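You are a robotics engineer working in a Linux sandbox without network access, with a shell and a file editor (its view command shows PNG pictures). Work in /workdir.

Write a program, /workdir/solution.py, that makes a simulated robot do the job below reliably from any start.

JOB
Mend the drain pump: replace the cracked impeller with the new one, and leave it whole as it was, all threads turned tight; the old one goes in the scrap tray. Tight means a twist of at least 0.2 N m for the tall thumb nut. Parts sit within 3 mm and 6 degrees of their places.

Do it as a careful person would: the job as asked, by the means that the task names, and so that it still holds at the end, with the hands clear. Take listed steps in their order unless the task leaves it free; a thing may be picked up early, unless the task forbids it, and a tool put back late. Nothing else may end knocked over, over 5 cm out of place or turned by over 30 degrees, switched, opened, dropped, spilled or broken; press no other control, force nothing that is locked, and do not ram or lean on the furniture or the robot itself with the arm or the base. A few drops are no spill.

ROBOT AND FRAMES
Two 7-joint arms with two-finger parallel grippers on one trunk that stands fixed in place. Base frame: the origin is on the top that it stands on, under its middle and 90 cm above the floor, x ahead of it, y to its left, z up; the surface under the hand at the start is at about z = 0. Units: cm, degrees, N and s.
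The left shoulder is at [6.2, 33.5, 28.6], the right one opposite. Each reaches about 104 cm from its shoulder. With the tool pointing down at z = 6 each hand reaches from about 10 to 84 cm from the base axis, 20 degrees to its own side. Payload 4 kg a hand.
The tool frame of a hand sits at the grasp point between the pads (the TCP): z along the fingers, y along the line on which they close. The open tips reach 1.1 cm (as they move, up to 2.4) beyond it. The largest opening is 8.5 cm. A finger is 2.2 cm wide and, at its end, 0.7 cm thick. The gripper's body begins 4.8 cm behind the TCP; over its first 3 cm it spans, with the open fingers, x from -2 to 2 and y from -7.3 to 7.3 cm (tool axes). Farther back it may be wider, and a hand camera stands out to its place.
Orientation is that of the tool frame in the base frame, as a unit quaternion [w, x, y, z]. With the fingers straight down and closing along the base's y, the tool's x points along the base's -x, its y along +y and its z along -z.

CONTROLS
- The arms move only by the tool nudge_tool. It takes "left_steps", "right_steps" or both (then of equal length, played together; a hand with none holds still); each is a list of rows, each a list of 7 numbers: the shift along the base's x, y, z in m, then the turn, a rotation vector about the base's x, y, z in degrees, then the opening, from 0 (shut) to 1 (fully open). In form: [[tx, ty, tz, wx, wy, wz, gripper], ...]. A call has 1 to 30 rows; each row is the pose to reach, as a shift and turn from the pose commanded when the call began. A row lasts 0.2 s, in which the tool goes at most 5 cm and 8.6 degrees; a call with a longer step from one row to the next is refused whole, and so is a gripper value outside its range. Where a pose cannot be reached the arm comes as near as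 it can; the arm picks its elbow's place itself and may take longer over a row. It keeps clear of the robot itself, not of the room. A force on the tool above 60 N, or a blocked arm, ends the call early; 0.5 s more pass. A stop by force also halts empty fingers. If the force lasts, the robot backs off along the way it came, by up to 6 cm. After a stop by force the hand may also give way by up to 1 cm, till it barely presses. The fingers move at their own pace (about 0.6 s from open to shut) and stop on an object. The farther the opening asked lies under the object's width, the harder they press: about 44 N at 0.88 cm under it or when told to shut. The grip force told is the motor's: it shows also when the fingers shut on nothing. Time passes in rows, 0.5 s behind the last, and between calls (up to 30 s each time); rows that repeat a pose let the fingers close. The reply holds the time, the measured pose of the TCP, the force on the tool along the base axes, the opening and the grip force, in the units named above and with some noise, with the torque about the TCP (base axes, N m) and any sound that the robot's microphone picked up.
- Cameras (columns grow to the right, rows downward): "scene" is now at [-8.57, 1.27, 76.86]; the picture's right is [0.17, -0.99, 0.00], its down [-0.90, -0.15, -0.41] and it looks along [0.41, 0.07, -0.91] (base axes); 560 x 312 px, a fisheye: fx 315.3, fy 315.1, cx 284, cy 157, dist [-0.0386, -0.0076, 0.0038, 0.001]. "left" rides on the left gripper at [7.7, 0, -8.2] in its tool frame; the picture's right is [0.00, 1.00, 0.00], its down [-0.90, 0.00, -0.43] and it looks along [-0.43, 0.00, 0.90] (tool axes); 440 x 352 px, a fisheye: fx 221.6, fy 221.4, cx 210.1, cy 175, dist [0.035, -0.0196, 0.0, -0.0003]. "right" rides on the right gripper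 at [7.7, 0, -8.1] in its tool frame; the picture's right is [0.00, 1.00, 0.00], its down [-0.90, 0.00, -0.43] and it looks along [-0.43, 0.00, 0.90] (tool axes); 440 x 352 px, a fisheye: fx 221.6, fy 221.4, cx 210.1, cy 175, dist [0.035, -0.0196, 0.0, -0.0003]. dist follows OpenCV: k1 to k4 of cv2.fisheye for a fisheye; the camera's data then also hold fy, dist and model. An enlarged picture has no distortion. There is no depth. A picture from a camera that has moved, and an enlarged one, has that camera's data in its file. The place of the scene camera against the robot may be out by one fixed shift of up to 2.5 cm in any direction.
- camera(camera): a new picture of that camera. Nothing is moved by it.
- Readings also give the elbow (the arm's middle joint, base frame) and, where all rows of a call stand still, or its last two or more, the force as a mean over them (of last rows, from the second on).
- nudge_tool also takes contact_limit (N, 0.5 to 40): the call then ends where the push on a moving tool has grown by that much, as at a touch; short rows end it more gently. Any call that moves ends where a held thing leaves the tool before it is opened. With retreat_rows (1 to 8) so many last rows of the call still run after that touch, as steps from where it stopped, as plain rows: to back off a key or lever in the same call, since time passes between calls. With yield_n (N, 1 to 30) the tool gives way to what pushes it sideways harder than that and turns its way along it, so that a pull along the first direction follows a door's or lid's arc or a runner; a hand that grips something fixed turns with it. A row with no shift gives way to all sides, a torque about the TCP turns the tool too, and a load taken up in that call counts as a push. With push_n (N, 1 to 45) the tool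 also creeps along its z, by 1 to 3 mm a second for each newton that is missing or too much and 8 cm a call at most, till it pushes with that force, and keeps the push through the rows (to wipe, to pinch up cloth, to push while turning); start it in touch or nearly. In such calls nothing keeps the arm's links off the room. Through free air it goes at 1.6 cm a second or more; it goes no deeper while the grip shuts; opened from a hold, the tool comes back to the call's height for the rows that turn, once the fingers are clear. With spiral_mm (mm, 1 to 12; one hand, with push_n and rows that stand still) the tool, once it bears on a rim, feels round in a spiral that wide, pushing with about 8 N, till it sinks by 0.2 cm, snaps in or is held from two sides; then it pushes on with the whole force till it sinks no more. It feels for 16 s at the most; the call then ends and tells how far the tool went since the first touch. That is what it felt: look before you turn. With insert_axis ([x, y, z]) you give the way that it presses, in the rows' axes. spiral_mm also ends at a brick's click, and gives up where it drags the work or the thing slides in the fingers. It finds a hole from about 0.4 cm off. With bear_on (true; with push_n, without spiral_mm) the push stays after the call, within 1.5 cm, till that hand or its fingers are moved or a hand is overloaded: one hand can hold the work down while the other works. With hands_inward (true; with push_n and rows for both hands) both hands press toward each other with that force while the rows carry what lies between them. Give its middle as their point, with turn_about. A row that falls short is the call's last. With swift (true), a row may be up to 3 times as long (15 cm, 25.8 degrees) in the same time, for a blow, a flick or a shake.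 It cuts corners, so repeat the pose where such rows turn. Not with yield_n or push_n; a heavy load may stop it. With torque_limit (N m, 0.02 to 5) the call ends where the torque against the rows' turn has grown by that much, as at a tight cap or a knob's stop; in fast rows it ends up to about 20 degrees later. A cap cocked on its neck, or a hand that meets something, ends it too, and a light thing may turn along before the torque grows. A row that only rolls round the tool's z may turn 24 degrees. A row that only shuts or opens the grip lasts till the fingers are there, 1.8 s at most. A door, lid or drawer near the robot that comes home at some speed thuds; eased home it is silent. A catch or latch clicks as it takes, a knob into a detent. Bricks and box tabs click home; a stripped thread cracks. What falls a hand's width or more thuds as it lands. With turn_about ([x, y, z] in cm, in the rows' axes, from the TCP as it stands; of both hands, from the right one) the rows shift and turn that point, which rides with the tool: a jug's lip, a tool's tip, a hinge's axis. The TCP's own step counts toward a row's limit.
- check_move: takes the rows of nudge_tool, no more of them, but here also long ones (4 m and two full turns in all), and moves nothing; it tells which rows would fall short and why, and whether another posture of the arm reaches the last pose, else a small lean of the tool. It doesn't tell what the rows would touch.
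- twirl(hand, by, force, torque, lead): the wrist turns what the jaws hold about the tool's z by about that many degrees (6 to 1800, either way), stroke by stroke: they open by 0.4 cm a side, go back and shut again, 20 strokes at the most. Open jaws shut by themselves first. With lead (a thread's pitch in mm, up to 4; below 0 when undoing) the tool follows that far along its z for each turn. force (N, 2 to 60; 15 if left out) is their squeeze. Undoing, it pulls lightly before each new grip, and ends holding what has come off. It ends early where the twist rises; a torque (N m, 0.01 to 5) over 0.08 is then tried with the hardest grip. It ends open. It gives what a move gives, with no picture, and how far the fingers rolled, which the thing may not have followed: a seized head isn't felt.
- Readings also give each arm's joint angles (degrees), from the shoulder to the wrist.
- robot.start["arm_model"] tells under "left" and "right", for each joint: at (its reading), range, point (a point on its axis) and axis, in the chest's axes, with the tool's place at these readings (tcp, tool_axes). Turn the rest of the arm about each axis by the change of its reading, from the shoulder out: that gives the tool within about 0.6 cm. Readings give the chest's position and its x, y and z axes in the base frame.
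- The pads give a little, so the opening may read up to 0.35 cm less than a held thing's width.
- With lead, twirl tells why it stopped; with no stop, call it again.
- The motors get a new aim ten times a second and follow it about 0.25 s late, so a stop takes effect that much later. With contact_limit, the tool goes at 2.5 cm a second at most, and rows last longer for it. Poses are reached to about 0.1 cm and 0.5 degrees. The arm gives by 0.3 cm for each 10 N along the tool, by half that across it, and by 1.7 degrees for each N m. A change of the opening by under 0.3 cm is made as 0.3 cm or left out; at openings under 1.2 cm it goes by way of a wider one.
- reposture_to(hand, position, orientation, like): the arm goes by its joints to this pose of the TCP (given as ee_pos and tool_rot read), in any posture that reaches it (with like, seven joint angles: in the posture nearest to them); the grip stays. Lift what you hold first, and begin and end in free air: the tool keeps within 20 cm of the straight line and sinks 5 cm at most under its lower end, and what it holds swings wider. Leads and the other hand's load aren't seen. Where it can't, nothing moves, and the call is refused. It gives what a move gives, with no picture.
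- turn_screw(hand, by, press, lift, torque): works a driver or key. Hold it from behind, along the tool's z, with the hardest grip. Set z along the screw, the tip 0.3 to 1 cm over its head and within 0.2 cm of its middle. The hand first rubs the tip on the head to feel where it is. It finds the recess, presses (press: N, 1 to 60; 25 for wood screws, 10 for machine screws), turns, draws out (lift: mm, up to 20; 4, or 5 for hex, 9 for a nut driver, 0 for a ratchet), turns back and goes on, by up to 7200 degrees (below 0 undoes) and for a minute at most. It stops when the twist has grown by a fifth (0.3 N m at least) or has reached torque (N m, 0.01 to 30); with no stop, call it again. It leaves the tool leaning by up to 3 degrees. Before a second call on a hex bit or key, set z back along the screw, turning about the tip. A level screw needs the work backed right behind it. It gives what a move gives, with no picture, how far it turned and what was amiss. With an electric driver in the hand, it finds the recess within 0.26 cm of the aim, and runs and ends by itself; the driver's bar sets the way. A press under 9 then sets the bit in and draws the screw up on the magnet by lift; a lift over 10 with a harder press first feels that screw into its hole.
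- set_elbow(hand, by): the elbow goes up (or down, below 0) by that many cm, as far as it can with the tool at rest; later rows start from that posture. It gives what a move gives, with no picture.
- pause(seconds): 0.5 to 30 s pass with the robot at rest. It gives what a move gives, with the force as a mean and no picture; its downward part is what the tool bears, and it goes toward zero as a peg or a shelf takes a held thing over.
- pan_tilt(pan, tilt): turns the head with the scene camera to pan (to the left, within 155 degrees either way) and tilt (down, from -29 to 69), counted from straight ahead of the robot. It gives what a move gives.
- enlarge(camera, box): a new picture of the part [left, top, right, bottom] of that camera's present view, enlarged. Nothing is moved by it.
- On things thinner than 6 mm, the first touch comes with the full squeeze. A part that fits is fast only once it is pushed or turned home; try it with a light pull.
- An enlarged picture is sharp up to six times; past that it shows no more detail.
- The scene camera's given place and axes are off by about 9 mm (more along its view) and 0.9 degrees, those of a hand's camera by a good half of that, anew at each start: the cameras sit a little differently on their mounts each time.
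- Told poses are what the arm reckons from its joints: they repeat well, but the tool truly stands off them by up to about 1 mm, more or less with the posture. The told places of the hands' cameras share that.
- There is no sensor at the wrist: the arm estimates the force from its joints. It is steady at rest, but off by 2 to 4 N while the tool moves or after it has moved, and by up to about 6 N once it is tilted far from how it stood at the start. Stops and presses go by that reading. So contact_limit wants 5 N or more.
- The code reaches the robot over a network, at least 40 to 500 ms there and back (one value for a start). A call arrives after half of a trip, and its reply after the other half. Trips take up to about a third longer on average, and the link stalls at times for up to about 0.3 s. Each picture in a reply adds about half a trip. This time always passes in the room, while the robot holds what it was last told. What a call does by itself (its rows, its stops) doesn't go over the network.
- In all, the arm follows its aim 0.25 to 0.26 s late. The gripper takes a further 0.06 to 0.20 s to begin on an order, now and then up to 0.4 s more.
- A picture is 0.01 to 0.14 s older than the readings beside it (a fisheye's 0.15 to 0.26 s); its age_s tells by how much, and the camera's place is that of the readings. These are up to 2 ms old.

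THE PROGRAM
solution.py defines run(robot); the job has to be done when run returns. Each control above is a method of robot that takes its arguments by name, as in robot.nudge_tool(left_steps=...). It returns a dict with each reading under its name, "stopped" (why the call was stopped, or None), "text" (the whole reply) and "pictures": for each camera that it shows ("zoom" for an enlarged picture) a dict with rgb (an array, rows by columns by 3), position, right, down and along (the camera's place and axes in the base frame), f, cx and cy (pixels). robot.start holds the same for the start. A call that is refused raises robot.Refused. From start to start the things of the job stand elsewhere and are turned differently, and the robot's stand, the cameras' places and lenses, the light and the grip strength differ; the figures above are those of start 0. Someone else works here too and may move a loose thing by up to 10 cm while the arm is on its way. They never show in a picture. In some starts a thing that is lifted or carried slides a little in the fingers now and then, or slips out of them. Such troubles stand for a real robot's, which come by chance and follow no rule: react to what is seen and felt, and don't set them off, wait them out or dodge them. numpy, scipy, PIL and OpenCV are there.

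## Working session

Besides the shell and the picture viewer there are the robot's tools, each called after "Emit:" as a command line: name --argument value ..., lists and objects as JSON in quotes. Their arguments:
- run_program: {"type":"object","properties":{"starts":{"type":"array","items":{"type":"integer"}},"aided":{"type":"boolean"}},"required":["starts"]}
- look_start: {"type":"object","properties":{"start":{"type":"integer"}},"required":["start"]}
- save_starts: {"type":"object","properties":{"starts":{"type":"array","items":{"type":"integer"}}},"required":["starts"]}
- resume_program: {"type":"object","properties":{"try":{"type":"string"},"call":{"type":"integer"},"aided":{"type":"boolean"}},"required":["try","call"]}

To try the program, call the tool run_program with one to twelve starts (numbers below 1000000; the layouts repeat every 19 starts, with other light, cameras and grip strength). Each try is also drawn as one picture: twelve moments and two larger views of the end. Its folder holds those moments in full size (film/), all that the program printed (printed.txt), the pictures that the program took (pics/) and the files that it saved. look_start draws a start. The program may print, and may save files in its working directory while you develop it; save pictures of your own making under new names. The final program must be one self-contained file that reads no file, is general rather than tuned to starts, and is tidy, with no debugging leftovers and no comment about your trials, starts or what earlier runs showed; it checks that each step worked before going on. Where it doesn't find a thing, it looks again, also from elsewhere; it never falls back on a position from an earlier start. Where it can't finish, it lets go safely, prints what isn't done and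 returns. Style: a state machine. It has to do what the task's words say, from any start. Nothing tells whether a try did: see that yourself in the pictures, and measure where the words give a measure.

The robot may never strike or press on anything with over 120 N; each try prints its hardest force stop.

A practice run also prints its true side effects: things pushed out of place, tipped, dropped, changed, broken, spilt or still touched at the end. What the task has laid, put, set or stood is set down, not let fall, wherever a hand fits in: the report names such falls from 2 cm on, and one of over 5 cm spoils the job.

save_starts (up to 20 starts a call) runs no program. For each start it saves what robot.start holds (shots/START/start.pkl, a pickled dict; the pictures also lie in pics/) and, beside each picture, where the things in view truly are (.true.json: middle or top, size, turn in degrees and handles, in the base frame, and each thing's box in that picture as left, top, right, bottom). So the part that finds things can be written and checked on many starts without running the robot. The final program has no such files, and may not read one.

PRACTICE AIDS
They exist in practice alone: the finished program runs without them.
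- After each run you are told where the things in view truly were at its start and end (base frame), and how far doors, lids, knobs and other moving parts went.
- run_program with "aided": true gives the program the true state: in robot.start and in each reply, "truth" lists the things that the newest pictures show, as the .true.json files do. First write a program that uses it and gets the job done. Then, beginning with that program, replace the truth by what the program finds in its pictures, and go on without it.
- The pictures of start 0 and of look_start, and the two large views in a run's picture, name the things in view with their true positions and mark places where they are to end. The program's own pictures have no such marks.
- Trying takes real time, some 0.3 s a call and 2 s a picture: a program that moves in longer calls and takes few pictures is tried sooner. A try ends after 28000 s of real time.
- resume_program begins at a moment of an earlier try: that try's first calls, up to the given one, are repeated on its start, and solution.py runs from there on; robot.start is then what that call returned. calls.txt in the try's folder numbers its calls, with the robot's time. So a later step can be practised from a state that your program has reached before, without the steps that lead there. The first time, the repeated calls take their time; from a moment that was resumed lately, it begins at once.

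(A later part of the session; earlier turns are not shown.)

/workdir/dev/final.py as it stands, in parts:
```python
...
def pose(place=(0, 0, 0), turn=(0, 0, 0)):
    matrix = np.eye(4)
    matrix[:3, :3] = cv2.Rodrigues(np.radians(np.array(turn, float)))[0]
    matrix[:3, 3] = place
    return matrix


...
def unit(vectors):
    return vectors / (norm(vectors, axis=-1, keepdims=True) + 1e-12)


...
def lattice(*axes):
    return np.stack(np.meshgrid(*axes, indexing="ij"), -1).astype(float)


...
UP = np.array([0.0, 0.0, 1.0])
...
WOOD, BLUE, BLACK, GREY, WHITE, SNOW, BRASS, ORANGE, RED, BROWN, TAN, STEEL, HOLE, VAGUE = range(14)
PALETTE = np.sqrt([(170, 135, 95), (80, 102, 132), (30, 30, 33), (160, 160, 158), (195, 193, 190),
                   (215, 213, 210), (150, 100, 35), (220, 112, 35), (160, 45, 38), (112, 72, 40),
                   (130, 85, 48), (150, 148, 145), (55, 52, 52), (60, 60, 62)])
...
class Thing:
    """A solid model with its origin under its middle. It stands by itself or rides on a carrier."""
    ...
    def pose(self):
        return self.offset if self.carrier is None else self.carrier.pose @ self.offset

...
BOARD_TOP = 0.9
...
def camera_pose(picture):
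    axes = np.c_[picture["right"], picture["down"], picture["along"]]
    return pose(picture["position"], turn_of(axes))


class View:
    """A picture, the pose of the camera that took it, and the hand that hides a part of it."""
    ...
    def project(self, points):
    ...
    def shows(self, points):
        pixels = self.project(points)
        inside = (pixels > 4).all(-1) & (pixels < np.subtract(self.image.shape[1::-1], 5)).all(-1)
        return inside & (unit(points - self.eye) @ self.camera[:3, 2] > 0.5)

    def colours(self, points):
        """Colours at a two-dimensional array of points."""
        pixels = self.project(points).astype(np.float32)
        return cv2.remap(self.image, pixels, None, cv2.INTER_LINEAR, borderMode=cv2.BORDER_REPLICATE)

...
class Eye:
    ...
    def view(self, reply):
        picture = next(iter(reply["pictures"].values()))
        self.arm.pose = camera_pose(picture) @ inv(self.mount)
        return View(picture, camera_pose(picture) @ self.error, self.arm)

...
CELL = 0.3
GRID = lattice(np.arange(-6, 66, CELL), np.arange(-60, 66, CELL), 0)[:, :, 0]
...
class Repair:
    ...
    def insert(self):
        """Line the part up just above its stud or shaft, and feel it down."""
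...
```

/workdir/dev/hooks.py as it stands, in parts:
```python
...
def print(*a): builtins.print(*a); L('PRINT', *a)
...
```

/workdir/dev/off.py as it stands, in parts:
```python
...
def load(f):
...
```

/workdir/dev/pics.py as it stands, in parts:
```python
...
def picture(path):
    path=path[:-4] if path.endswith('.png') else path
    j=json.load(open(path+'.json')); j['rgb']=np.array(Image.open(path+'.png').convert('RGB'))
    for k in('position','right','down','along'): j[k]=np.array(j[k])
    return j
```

Emit:
save_starts --starts '[2040,2041,2042,2043,2044,2045,2046,2047,2048,2049,2050,2051,2052,2053,2054,2055,2056,2057,2058,2059]'

```text
shots/2040: start.pkl, pics/000_scene.true.json, pics/000_right.true.json, pics/000_left.true.json
shots/2041: start.pkl, pics/000_scene.true.json, pics/000_right.true.json, pics/000_left.true.json
shots/2042: start.pkl, pics/000_scene.true.json, pics/000_right.true.json, pics/000_left.true.json
shots/2043: start.pkl, pics/000_scene.true.json, pics/000_right.true.json, pics/000_left.true.json
shots/2044: start.pkl, pics/000_scene.true.json, pics/000_right.true.json, pics/000_left.true.json
shots/2045: start.pkl, pics/000_scene.true.json, pics/000_right.true.json, pics/000_left.true.json
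shots/2046: start.pkl, pics/000_scene.true.json, pics/000_right.true.json, pics/000_left.true.json
shots/2047: start.pkl, pics/000_scene.true.json, pics/000_right.true.json, pics/000_left.true.json
shots/2048: start.pkl, pics/000_scene.true.json, pics/000_right.true.json, pics/000_left.true.json
shots/2049: start.pkl, pics/000_scene.true.json, pics/000_right.true.json, pics/000_left.true.json
shots/2050: start.pkl, pics/000_scene.true.json, pics/000_right.true.json, pics/000_left.true.json
shots/2051: start.pkl, pics/000_scene.true.json, pics/000_right.true.json, pics/000_left.true.json
shots/2052: start.pkl, pics/000_scene.true.json, pics/000_right.true.json, pics/000_left.true.json
shots/2053: start.pkl, pics/000_scene.true.json, pics/000_right.true.json, pics/000_left.true.json
shots/2054: start.pkl, pics/000_scene.true.json, pics/000_right.true.json, pics/000_left.true.json
shots/2055: start.pkl, pics/000_scene.true.json, pics/000_right.true.json, pics/000_left.true.json
shots/2056: start.pkl, pics/000_scene.true.json, pics/000_right.true.json, pics/000_left.true.json
shots/2057: start.pkl, pics/000_scene.true.json, pics/000_right.true.json, pics/000_left.true.json
shots/2058: start.pkl, pics/000_scene.true.json, pics/000_right.true.json, pics/000_left.true.json
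shots/2059: start.pkl, pics/000_scene.true.json, pics/000_right.true.json, pics/000_left.true.json
```

Emit:
save_starts --starts '[2060,2061,2062,2063,2064,2065,2066,2067,2068,2069,2070,2071,2072,2073,2074,2075,2076,2077,2078,2079]'

```text
shots/2060: start.pkl, pics/000_scene.true.json, pics/000_right.true.json, pics/000_left.true.json
shots/2061: start.pkl, pics/000_scene.true.json, pics/000_right.true.json, pics/000_left.true.json
shots/2062: start.pkl, pics/000_scene.true.json, pics/000_right.true.json, pics/000_left.true.json
shots/2063: start.pkl, pics/000_scene.true.json, pics/000_right.true.json, pics/000_left.true.json
shots/2064: start.pkl, pics/000_scene.true.json, pics/000_right.true.json, pics/000_left.true.json
shots/2065: start.pkl, pics/000_scene.true.json, pics/000_right.true.json, pics/000_left.true.json
shots/2066: start.pkl, pics/000_scene.true.json, pics/000_right.true.json, pics/000_left.true.json
shots/2067: start.pkl, pics/000_scene.true.json, pics/000_right.true.json, pics/000_left.true.json
shots/2068: start.pkl, pics/000_scene.true.json, pics/000_right.true.json, pics/000_left.true.json
shots/2069: start.pkl, pics/000_scene.true.json, pics/000_right.true.json, pics/000_left.true.json
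shots/2070: start.pkl, pics/000_scene.true.json, pics/000_right.true.json, pics/000_left.true.json
shots/2071: start.pkl, pics/000_scene.true.json, pics/000_right.true.json, pics/000_left.true.json
shots/2072: start.pkl, pics/000_scene.true.json, pics/000_right.true.json, pics/000_left.true.json
shots/2073: start.pkl, pics/000_scene.true.json, pics/000_right.true.json, pics/000_left.true.json
shots/2074: start.pkl, pics/000_scene.true.json, pics/000_right.true.json, pics/000_left.true.json
shots/2075: start.pkl, pics/000_scene.true.json, pics/000_right.true.json, pics/000_left.true.json
shots/2076: start.pkl, pics/000_scene.true.json, pics/000_right.true.json, pics/000_left.true.json
shots/2077: start.pkl, pics/000_scene.true.json, pics/000_right.true.json, pics/000_left.true.json
shots/2078: start.pkl, pics/000_scene.true.json, pics/000_right.true.json, pics/000_left.true.json
shots/2079: start.pkl, pics/000_scene.true.json, pics/000_right.true.json, pics/000_left.true.json
```

```bash
cd /workdir; cat > dev/casts.py <<'E'
# colour, brightness and sharpness of the right camera's first picture, per start
import sys,glob,os; sys.path.insert(0,'/workdir/dev')
from final import *; from pics import picture
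np.set_printoptions(precision=2,suppress=True,linewidth=170)
hand=Thing('hand',[],1,0); hand.pose=pose((0,0,500))
SHIFT={3:(5,0),4:(5,0),12:(5,0),16:(5,0),6:(-.3,.5),10:(3.7,5.5),14:(0,5),17:(-1.5,.5),18:(-1.3,.4)}
def starts():
    out={}
    for d in glob.glob('/workdir/shots/*'):
        if os.path.exists(d+'/pics/000_right.png'): out[int(d.split('/')[-1])]=d+'/pics/000_right'
    for d in glob.glob('/workdir/runs/02[3-9]_start*')+glob.glob('/workdir/runs/03*_start*'):
        if not d.split('/')[-1].startswith('026'): out.setdefault(int(d.split('start')[-1]),d+'/pics/000_right')
    return dict(sorted(out.items()))
def stats(s,f):
    j=picture(f); v=View(j,camera_pose(j),hand); dx,dy=SHIFT.get(s%19,(0,0))
    pts=lattice(np.arange(18,41,.5)+dx,np.arange(-16,0,.5)+dy,.9)[:,:,0]
    ok=v.shows(pts); board=np.median(v.colours(pts)[ok],0) if ok.sum()>50 else np.full(3,np.nan)
    g=j['rgb'].astype(np.float32).mean(2)
    a,b=[np.percentile(abs(cv2.Sobel(cv2.GaussianBlur(g,(0,0),k),cv2.CV_32F,1,0)),99) for k in(0.3,2)]
    n=cv2.remap(g-cv2.medianBlur(g,3),v.project(pts).astype(np.float32),None,cv2.INTER_NEAREST)[ok]
    return board,a/b,n.std()
if __name__=='__main__':
    rows=[(s,*stats(s,f)) for s,f in starts().items()]
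    rows=[r for r in rows if np.isfinite(r[1][0])]; print(len(rows))
    A=np.array([[s,b[2]/b[0],b[1]/np.sqrt(b[0]*b[2]),b.mean(),sh,n] for s,b,sh,n in rows])
    print('median board',np.median([r[1] for r in rows],0),'palette',PALETTE[BLUE])
    for k,name in enumerate(['blue/red','green','bright','sharp','noise'],1):
        o=A[np.argsort(A[:,k])]
        print(name,'pct',np.percentile(A[:,k],[0,5,25,50,75,95,100]),'\n  low',[(int(r[0]),round(float(r[k]),2)) for r in o[:7]],'\n  high',[(int(r[0]),round(float(r[k]),2)) for r in o[-7:]])
    print(A[A[:,0]==806])
E
python3 dev/casts.py
```

```text
146
median board [ 8.96  9.74 10.58] palette [ 8.94 10.1  11.49]
blue/red pct [1.07 1.1  1.15 1.18 1.21 1.26 1.31] 
  low [(2032, 1.07), (206, 1.08), (2068, 1.09), (101, 1.09), (2049, 1.1), (2040, 1.1), (2054, 1.1)] 
  high [(15, 1.27), (34, 1.27), (112, 1.27), (2074, 1.28), (33, 1.28), (2062, 1.31), (806, 1.31)]
green pct [0.98 0.99 1.   1.   1.01 1.01 1.02] 
  low [(2069, 0.98), (2044, 0.98), (2074, 0.99), (2037, 0.99), (2060, 0.99), (2058, 0.99), (2003, 0.99)] 
  high [(18, 1.01), (14, 1.02), (2005, 1.02), (2043, 1.02), (2030, 1.02), (2062, 1.02), (203, 1.02)]
bright pct [ 8.04  8.8   9.27  9.79 10.39 11.13 11.93] 
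  low [(2068, 8.04), (2079, 8.48), (4, 8.51), (2005, 8.74), (2004, 8.74), (2007, 8.75), (2072, 8.78)] 
  high [(2070, 11.15), (1, 11.15), (3, 11.21), (6, 11.27), (2067, 11.34), (2032, 11.49), (2021, 11.93)]
sharp pct [1.68 1.77 2.   2.2  2.36 2.6  2.77] 
  low [(2025, 1.68), (806, 1.72), (2028, 1.74), (5, 1.74), (2012, 1.75), (39, 1.75), (2005, 1.76)] 
  high [(2059, 2.6), (18, 2.64), (2042, 2.69), (2015, 2.72), (2002, 2.75), (2, 2.75), (2008, 2.77)]
noise pct [0.45 0.48 0.65 0.95 1.33 1.75 1.82] 
  low [(102, 0.45), (2016, 0.45), (2067, 0.47), (10, 0.47), (402, 0.47), (41, 0.48), (2074, 0.48)] 
  high [(2040, 1.76), (9, 1.78), (2051, 1.78), (1008, 1.79), (2046, 1.81), (2062, 1.81), (2078, 1.82)]
[[806.     1.31   1.01  11.13   1.72   1.06]]
```

```bash
cd /workdir; grep -h -o '"name": "blue project board"[^}]*' shots/2001/pics/*.true.json shots/2002/pics/*.true.json | head -1; python3 -c "
import json,glob
for f in glob.glob('shots/200[1-4]/pics/*.true.json'):
    j=json.load(open(f))
    for t in (j if isinstance(j,list) else j.get('things',j)):
        if t.get('name')=='blue project board': print(t); break
" | head -1
cat > dev/boardtest.py <<'E'
import sys,glob; sys.path.insert(0,'/workdir/dev')
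from final import *; from pics import picture; from casts import starts,SHIFT,hand
import final
def old(view):
    points = GRID + BOARD_TOP * UP
    red, green, blue = np.moveaxis(ndimage.gaussian_filter(view.colours(points), (2, 2, 0)), -1, 0)
    return view.shows(points) & (green > 1.01 * red) & (blue > green) & (blue > 6)
def make(tol,pct=80):
    def new(view):
        points = GRID + BOARD_TOP * UP
        colours = ndimage.gaussian_filter(view.colours(points), (2, 2, 0))
        lit, hues = view.shows(points) & (colours[..., 2] > 6), unit(colours)
        blueness = hues[..., 2] - hues[..., 0]
        hue = np.median(hues[lit & (blueness >= np.percentile(blueness[lit], pct))], axis=0)
        return lit & (norm(hues - hue, axis=-1) < tol)
    return new
def rect(bluish):
    patches, count = ndimage.label(ndimage.binary_opening(bluish, iterations=5))
    areas = np.bincount(patches.ravel())[1:]
    if not count or areas.max() * CELL ** 2 < 400: return None
    corners = GRID[np.isin(patches, 1 + np.flatnonzero(areas > 0.2 * areas.max()))]
    r = cv2.minAreaRect(corners[:, :2].astype(np.float32))
    if min(r[1])>=36: return None
    p=cv2.boxPoints(r); p=p[np.argsort(p[:,1])]
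    xs=np.sort(p[:,0])
    return np.array([xs[:2].mean(),xs[2:].mean(),p[:2,1].mean(),p[2:,1].mean(),(r[2]+45)%90-45])
def first_lookouts():
    out=[]
    for d in sorted(glob.glob('/workdir/runs/02[0-9]_start*')):
        fs=sorted(glob.glob(d+'/pics/0*_right.png'))
        if len(fs)>1 and '026_' not in d and '021_' not in d: out.append((int(d.split('start')[-1]),fs[1]))
    return out
if __name__=='__main__':
  sets={'lookout':first_lookouts(),'start':list(starts().items())}
  for name,items in sets.items():
    pics=[(s,picture(f)) for s,f in items]
    for cast in((1,0.85,1.15) if name=='lookout' else (1,)):
        views=[]
        for s,j in pics:
            j=dict(j); j['rgb']=np.clip(j['rgb']*np.array([1/cast,1,cast]),0,255).astype(np.uint8); views.append((s,View(j,camera_pose(j),hand)))
        for tag,fn in[('old',old)]+[(f'{t}/{p}',make(t,p)) for t,p in((.03,80),(.04,80),(.05,80),(.06,80))]:
            R=[(s,rect(fn(v))) for s,v in views]
            A=np.array([r-np.r_[np.repeat(SHIFT.get(s%19,(0,0)),2),0] for s,r in R if r is not None]).reshape(-1,5)
            print(name,cast,tag,'fails',sum(r is None for s,r in R),'of',len(R),*(('med',np.median(A,0).round(1),'min',A.min(0).round(1),'max',A.max(0).round(1)) if len(A) else ()))
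E
time python3 dev/boardtest.py
```

```text
"name": "blue project board", "centre": [29.2, 11.5, 0.5], "size": [88.0, 29.0, 0.9], "yaw": -90.0, "tilt": 0, "foot_top_z": [0.0, 0.9], "box": [-44, -12, 260, 154]
{'name': 'blue project board', 'centre': [29.2, 11.5, 0.5], 'size': [88.0, 29.0, 0.9], 'yaw': -90.0, 'tilt': 0, 'foot_top_z': [0.0, 0.9], 'box': [49, 175, 375, 329]}
lookout 1 old fails 1 of 36 med [ 15.5  44.  -32.5  54.3   0. ] min [ 13.9  42.5 -34.   52.9  -1.5] max [ 16.3  45.  -31.5  56.7   0.8]
lookout 1 0.03/80 fails 0 of 36 med [ 15.9  43.5 -32.1  53.8   0. ] min [ 14.4  42.1 -33.4  51.3  -1.3] max [ 17.7  44.2 -30.9  56.1   0.8]
lookout 1 0.04/80 fails 0 of 36 med [ 15.8  43.7 -32.2  54.1   0. ] min [ 14.2  42.2 -33.6  51.3  -1.3] max [ 17.4  44.4 -30.9  56.4   0.7]
lookout 1 0.05/80 fails 0 of 36 med [ 15.6  43.8 -32.4  54.1   0. ] min [ 14.2  42.3 -33.7  51.6  -1.4] max [ 17.4  44.5 -31.2  56.4   0.6]
lookout 1 0.06/80 fails 0 of 36 med [ 15.5  43.9 -32.5  54.4   0. ] min [ 13.9  42.4 -33.9  51.6  -1.5] max [ 17.4  44.8 -31.2  56.7   0.8]
lookout 0.85 old fails 22 of 36 med [ 16.3  43.1 -31.5  53.2   0. ] min [ 15.4  42.2 -33.3  24.2  -2.1] max [ 27.2  44.1 -30.6  55.2   0.7]
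lookout 0.85 0.03/80 fails 0 of 36 med [ 15.9  43.5 -32.1  53.8   0. ] min [ 14.5  42.  -33.3  51.3  -1.4] max [ 17.7  44.2 -30.9  56.1   0.8]
lookout 0.85 0.04/80 fails 0 of 36 med [ 15.8  43.5 -32.2  54.1   0. ] min [ 14.2  42.2 -33.6  51.3  -1.4] max [ 17.4  44.4 -30.9  56.4   0.7]
lookout 0.85 0.05/80 fails 0 of 36 med [ 15.6  43.8 -32.4  54.1   0. ] min [ 14.1  42.3 -33.7  51.6  -1.4] max [ 17.4  44.5 -31.2  56.4   0.8]
lookout 0.85 0.06/80 fails 0 of 36 med [ 15.6  43.9 -32.5  54.3   0. ] min [ 13.9  42.4 -33.9  51.6  -1.5] max [ 17.4  44.7 -31.2  56.7   0.6]
lookout 1.15 old fails 35 of 36 med [ 15.1  44.5 -33.6  55.1  -0.6] min [ 15.1  44.5 -33.6  55.1  -0.6] max [ 15.1  44.5 -33.6  55.1  -0.6]
lookout 1.15 0.03/80 fails 0 of 36 med [ 15.8  43.5 -32.2  53.8   0. ] min [ 14.4  42.1 -33.4  51.3  -1.5] max [ 17.7  44.2 -30.9  56.1   0.8]
lookout 1.15 0.04/80 fails 0 of 36 med [ 15.8  43.7 -32.2  54.1   0. ] min [ 14.2  42.2 -33.6  51.3  -1.3] max [ 17.4  44.4 -30.9  56.4   0.7]
lookout 1.15 0.05/80 fails 0 of 36 med [ 15.6  43.8 -32.4  54.1   0. ] min [ 14.2  42.3 -33.7  51.6  -1.4] max [ 17.4  44.5 -31.2  56.4   0.6]
lookout 1.15 0.06/80 fails 0 of 36 med [ 15.5  43.9 -32.5  54.4   0. ] min [ 13.9  42.4 -33.9  51.6  -1.5] max [ 17.4  44.8 -31.2  56.7   0.6]
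start 1 old fails 4 of 146 med [ 15.6  44.1 -32.4  54.2   0. ] min [ 13.8  42.6 -34.4  51.9  -2.1] max [ 19.8  46.6 -30.6  56.3   0.9]
start 1 0.03/80 fails 0 of 146 med [ 15.9  43.5 -32.1  53.7   0. ] min [ 14.   42.2 -33.8  51.3  -1.9] max [ 19.8  45.  -30.6  55.8   0.7]
start 1 0.04/80 fails 0 of 146 med [ 15.9  43.6 -32.2  53.8   0. ] min [ 13.9  42.3 -33.9  51.6  -2.3] max [ 19.8  45.  -30.6  56.    0.9]
start 1 0.05/80 fails 0 of 146 med [ 15.7  43.8 -32.4  54.    0. ] min [ 13.7  42.4 -34.1  51.6  -2.4] max [ 19.8  45.3 -30.9  56.1   0.9]
start 1 0.06/80 fails 0 of 146 med [ 15.6  43.9 -32.4  54.1   0. ] min [ 13.8  42.6 -34.2  51.9  -2.1] max [ 19.8  45.6 -30.9  56.3   0.8]
real	0m39.145s
user	0m34.732s
sys	0m5.645s
```

```bash
cd /workdir && grep -n "find_board" -A48 src/4_bench.py | sed -n 1,110p; cat dev/boardtest.py
```

```text
93:    def find_board(self, view):
94-        points = GRID + BOARD_TOP * UP
95-        red, green, blue = np.moveaxis(ndimage.gaussian_filter(view.colours(points), (2, 2, 0)), -1, 0)
96-        bluish = view.shows(points) & (green > 1.01 * red) & (blue > green) & (blue > 6)
97-        patches, count = ndimage.label(ndimage.binary_opening(bluish, iterations=5))
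98-        areas = np.bincount(patches.ravel())[1:]
99-        if not count or areas.max() * CELL ** 2 < 400:
100-            return False
101-        corners = points[np.isin(patches, 1 + np.flatnonzero(areas > 0.2 * areas.max()))]
102-        (x, y), (width, length), angle = cv2.minAreaRect(corners[:, :2].astype(np.float32))
103-        self.board.solids = [Block(BLUE, (-width / 2, -length / 2, 0), (width / 2, length / 2, BOARD_TOP))]
104-        self.board.pose = pose((x, y, 0), angle * UP)
105-        return min(width, length) < 36
106-
107-    def likely_spots(self, view, thing, near):
108-        """Points where the picture shows the thing's colours and nothing known explains them."""
109-        points = GRID + (BOARD_TOP + thing.height / 2) * UP
110-        colours = view.colours(points)
111-        paint = view.cast(self.scene(), points.reshape(-1, 3) - view.eye)[1].reshape(GRID.shape[:2])
112-        told = view.shows(points) & (ndimage.maximum_filter(paint, 5) == ndimage.minimum_filter(paint, 5))
113-        told &= (paint != VAGUE) & (norm(points - view.eye, axis=-1) < 2.2 * view.eye[2])
114-        if (told & (paint == BLUE)).any():
115-            colours = colours * PALETTE[BLUE] / np.median(colours[told & (paint == BLUE)], axis=0)
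116-        oddness = np.zeros(paint.shape)
117-        for kind in np.unique(paint[told]):
118-            here = told & (paint == kind)
119-            oddness[here] = unlike(colours[here], np.median(colours[here], axis=0))
120-        likeness = np.clip(oddness - np.min([unlike(colours, PALETTE[paint]) for paint in thing.paints], 0), 0, 2.5)
121-        likeness = ndimage.gaussian_filter(likeness, 0.5 * thing.radius / CELL)
122-        peaks = (likeness == ndimage.maximum_filter(likeness, int(2 * (thing.radius + 1) / CELL))) & (likeness > 0.2)
123-        spots = points[peaks]
124-        beside = np.maximum(abs(apply(inv(self.board.pose), spots)) - self.board.solids[0].corners[1], 0)
125-        worth = likeness[peaks] / (1 + (norm(beside[:, :2], axis=1) / 2.5) ** 2)
126-        if near is not None:
127-            worth /= 1 + (norm((spots - near)[:, :2], axis=1) / 25) ** 2
128-        spots = [spots[index] for index in np.argsort(-worth)[:3] if worth[index] > 0.03]
129-        if near is not None:
130-            spots.append(np.r_[near[:2], landing(self.scene(), near, -UP) + thing.height / 2])
131-        return spots
132-
133-    def free_spots(self, part, terrain):
134-        """A few places on the board to park a part: roomy, within easy reach and near the pump."""
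135-        wanted, margin = (9.0, 3.0) if part.tipped else (4.5, 0.5)
136-        taken = terrain.heights > BOARD_TOP + 0.2
137-        for snag in self.snags:
138-            taken |= norm((GRID - snag[:3, 3])[..., :2], axis=-1) < 1
139-        room = np.minimum(ndimage.distance_transform_edt(~taken) * CELL, terrain.inset + 3 * margin) - part.radius
140-        wrist = GRID + (BOARD_TOP + grasp(part)[2, 3]) * UP - WRIST - SHOULDER
141-        within = (norm(wrist, axis=-1) > REACH[0] + 2) & (norm(wrist + 10 * UP, axis=-1) < REACH[1] - 2)
import sys,glob; sys.path.insert(0,'/workdir/dev')
from final import *; from pics import picture; from casts import starts,SHIFT,hand
import final
def old(view):
    points = GRID + BOARD_TOP * UP
    red, green, blue = np.moveaxis(ndimage.gaussian_filter(view.colours(points), (2, 2, 0)), -1, 0)
    return view.shows(points) & (green > 1.01 * red) & (blue > green) & (blue > 6)
def make(tol,pct=80):
    def new(view):
        points = GRID + BOARD_TOP * UP
        colours = ndimage.gaussian_filter(view.colours(points), (2, 2, 0))
        lit, hues = view.shows(points) & (colours[..., 2] > 6), unit(colours)
        blueness = hues[..., 2] - hues[..., 0]
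        hue = np.median(hues[lit & (blueness >= np.percentile(blueness[lit], pct))], axis=0)
        return lit & (norm(hues - hue, axis=-1) < tol)
    return new
def rect(bluish):
    patches, count = ndimage.label(ndimage.binary_opening(bluish, iterations=5))
    areas = np.bincount(patches.ravel())[1:]
    if not count or areas.max() * CELL ** 2 < 400: return None
    corners = GRID[np.isin(patches, 1 + np.flatnonzero(areas > 0.2 * areas.max()))]
    r = cv2.minAreaRect(corners[:, :2].astype(np.float32))
    if min(r[1])>=36: return None
    p=cv2.boxPoints(r); p=p[np.argsort(p[:,1])]
    xs=np.sort(p[:,0])
    return np.array([xs[:2].mean(),xs[2:].mean(),p[:2,1].mean(),p[2:,1].mean(),(r[2]+45)%90-45])
def first_lookouts():
    out=[]
    for d in sorted(glob.glob('/workdir/runs/02[0-9]_start*')):
        fs=sorted(glob.glob(d+'/pics/0*_right.png'))
        if len(fs)>1 and '026_' not in d and '021_' not in d: out.append((int(d.split('start')[-1]),fs[1]))
    return out
if __name__=='__main__':
  sets={'lookout':first_lookouts(),'start':list(starts().items())}
  for name,items in sets.items():
    pics=[(s,picture(f)) for s,f in items]
    for cast in((1,0.85,1.15) if name=='lookout' else (1,)):
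        views=[]
        for s,j in pics:
            j=dict(j); j['rgb']=np.clip(j['rgb']*np.array([1/cast,1,cast]),0,255).astype(np.uint8); views.append((s,View(j,camera_pose(j),hand)))
        for tag,fn in[('old',old)]+[(f'{t}/{p}',make(t,p)) for t,p in((.03,80),(.04,80),(.05,80),(.06,80))]:
            R=[(s,rect(fn(v))) for s,v in views]
            A=np.array([r-np.r_[np.repeat(SHIFT.get(s%19,(0,0)),2),0] for s,r in R if r is not None]).reshape(-1,5)
            print(name,cast,tag,'fails',sum(r is None for s,r in R),'of',len(R),*(('med',np.median(A,0).round(1),'min',A.min(0).round(1),'max',A.max(0).round(1)) if len(A) else ()))
```

```bash
cd /workdir && sed -n 1,93p src/4_bench.py; sed -n 141,400p src/4_bench.py
```

```text
# ------------------------------------------------------------------------------------------- bench

CELL = 0.3
GRID = lattice(np.arange(-6, 66, CELL), np.arange(-60, 66, CELL), 0)[:, :, 0]


def grasp(part, turn=0, tilt=0, depth=1.0):
    """A tool pose in the part's frame, with the finger tips clear of what the part stands on."""
    grip, angle = part.grip, np.radians(tilt)
    past, level = depth * grip.past, grip.level
    clear = 0.25 + past * abs(np.cos(angle)) + 1.1 * abs(np.sin(angle))
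    if not grip.endwise:
        level = max(level, clear) if abs(tilt) <= 90 else min(level, part.height - clear)
    facing = spin(turn) @ DOWN @ pitch(tilt) @ spin(90 * grip.endwise)
    return pose(level * UP) @ facing @ pose((past - tip(grip.width)) * UP)


class Terrain:
    """Height maps of what the hand has to keep clear of."""

    def __init__(self, bench, without):
        eye = np.array([30.0, 0.0, 5000.0])
        scene = [thing for thing in bench.scene() if thing is not without]
        depth = cast(scene, eye, GRID.reshape(-1, 3) - eye)[0].reshape(GRID.shape[:2])
        self.heights = np.maximum(eye[2] * (1 - depth), 0)
        self.inset = (bench.board.solids[0].corners[1] - abs(apply(inv(bench.board.pose), GRID)))[..., :2].min(-1)
        self.tight = ndimage.maximum_filter(self.heights, 3)
        self.roomy = ndimage.maximum_filter(self.heights, 9)
        self.snags = bench.snags
        beyond = (GRID[..., 0] > bench.board.pose[0, 3]) & (self.inset < -6)
        self.unknown = np.where(beyond, np.inf, np.clip(-3 * (self.inset + 2.5), 0, 32))    # round the board

    def strain(self, tool, points):
        """How awkward a tool pose is, for a hand made of these points; infinite where it won't do."""
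        roll, _, lean = attitude(tool)
        if abs(roll) > ROLL or norm(lean) > LEAN or not (reachable(tool) and reachable(raised(tool, 10))):
            return np.inf
        back, points = -points[:, 2], apply(tool, points)
        cells = np.round((points[:, :2] - GRID[0, 0, :2]) / CELL).astype(int)
        cells = tuple(np.clip(cells, 0, np.subtract(self.heights.shape, 1)).T)
        close, blind = points[:, 2] < self.roomy[cells], points[:, 2] < self.unknown[cells]
        if (points[:, 2] < self.tight[cells] + 0.05).any() or close[back > 4.5].any() or blind[back > 12].any():
            return np.inf
        snags = [snag for snag in self.snags if norm((tool - snag)[:2, 3]) < 2]
        alike = sum(norm(turn_of(tool @ inv(snag))) < 25 for snag in snags)
        aligned = sum(norm((tool - snag)[:3, 2]) < 0.15 for snag in snags)
        risk = np.inf if alike > 1 else close.any() + 4 * blind.any() + 1.5 * (alike + aligned)
        return risk + norm(lean) / 10 + (roll / 150) ** 6 + abs(roll - 100) / 200

    def easiest(self, tools, points):
        """The least strain among tool poses, and the pose that has it."""
        return min(((self.strain(tool, points), tool) for tool in tools),
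                   key=lambda option: option[0], default=(np.inf, None))


class Bench:
    """What is known of the things in front of the robot."""

    def __init__(self, arm):
        self.arm = arm
        self.board = Thing("board", [], 60, 0)
        self.motor, self.tray = make_motor(), make_tray()
        self.nuts = [make_nut(number) for number in range(len(STUDS))]
        self.housing, self.cap = make_housing(), make_cap()
        self.old, self.new = make_impeller("cracked impeller", BROWN, TAN), make_impeller("new impeller", WHITE, SNOW)
        self.things = [self.board, self.motor, self.tray, *self.nuts, self.housing, self.cap, self.old, self.new]
        for part in (*self.nuts, self.housing, self.cap, self.old):
            part.mount(self.motor)
        self.snags = []                 # tool poses that the hand didn't get to

    def scene(self):
        """The things whose places are known."""
        return [thing for thing in self.things
                if thing.offset is not None and (thing.carrier or thing).offset is not None]

    def loose(self, known):
        """The things that stand by themselves, at known or at unknown places."""
        return [thing for thing in self.things
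                if thing.carrier is None and thing is not self.board and known == (thing.offset is not None)]

    def neighbour(self, part):
        """The nearest other loose part, if it is near enough to be in the hand's way."""
        gaps = {other: norm(other.middle - part.middle) - other.radius for other in self.loose(known=True)
                if isinstance(other, Part) and other is not part}
        return min((other for other in gaps if gaps[other] < 8), key=gaps.get, default=None)

    def top(self):
        """The height that everything on the board stays under."""
        tops = [thing.middle[2] + thing.height / 2 * abs(thing.pose[2, 2]) + thing.radius * norm(thing.pose[:2, 2])
                for thing in self.scene() if thing.carrier is not self.arm]
        return max(tops + [BOARD_TOP + self.motor.height])

    def find_board(self, view):
        within = (norm(wrist, axis=-1) > REACH[0] + 2) & (norm(wrist + 10 * UP, axis=-1) < REACH[1] - 2)
        worth = np.minimum(room, wanted) - 0.04 * norm(GRID - self.motor.pose[:3, 3], axis=-1)
        worth[~within | (room < 0.5) | (terrain.inset < part.radius + margin)] = -np.inf
        spots = []
        while len(spots) < 8 and worth.max() > -np.inf:
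            spots.append(GRID.reshape(-1, 3)[worth.argmax()] + BOARD_TOP * UP)
            worth[norm((GRID - spots[-1])[..., :2], axis=-1) < 5] = -np.inf
        return spots

    def in_tray(self, part):
        x, y, z = apply(inv(self.tray.pose), part.middle)
        return abs(x) < 4.6 and abs(y) < 5.6 and z < 3.2
```

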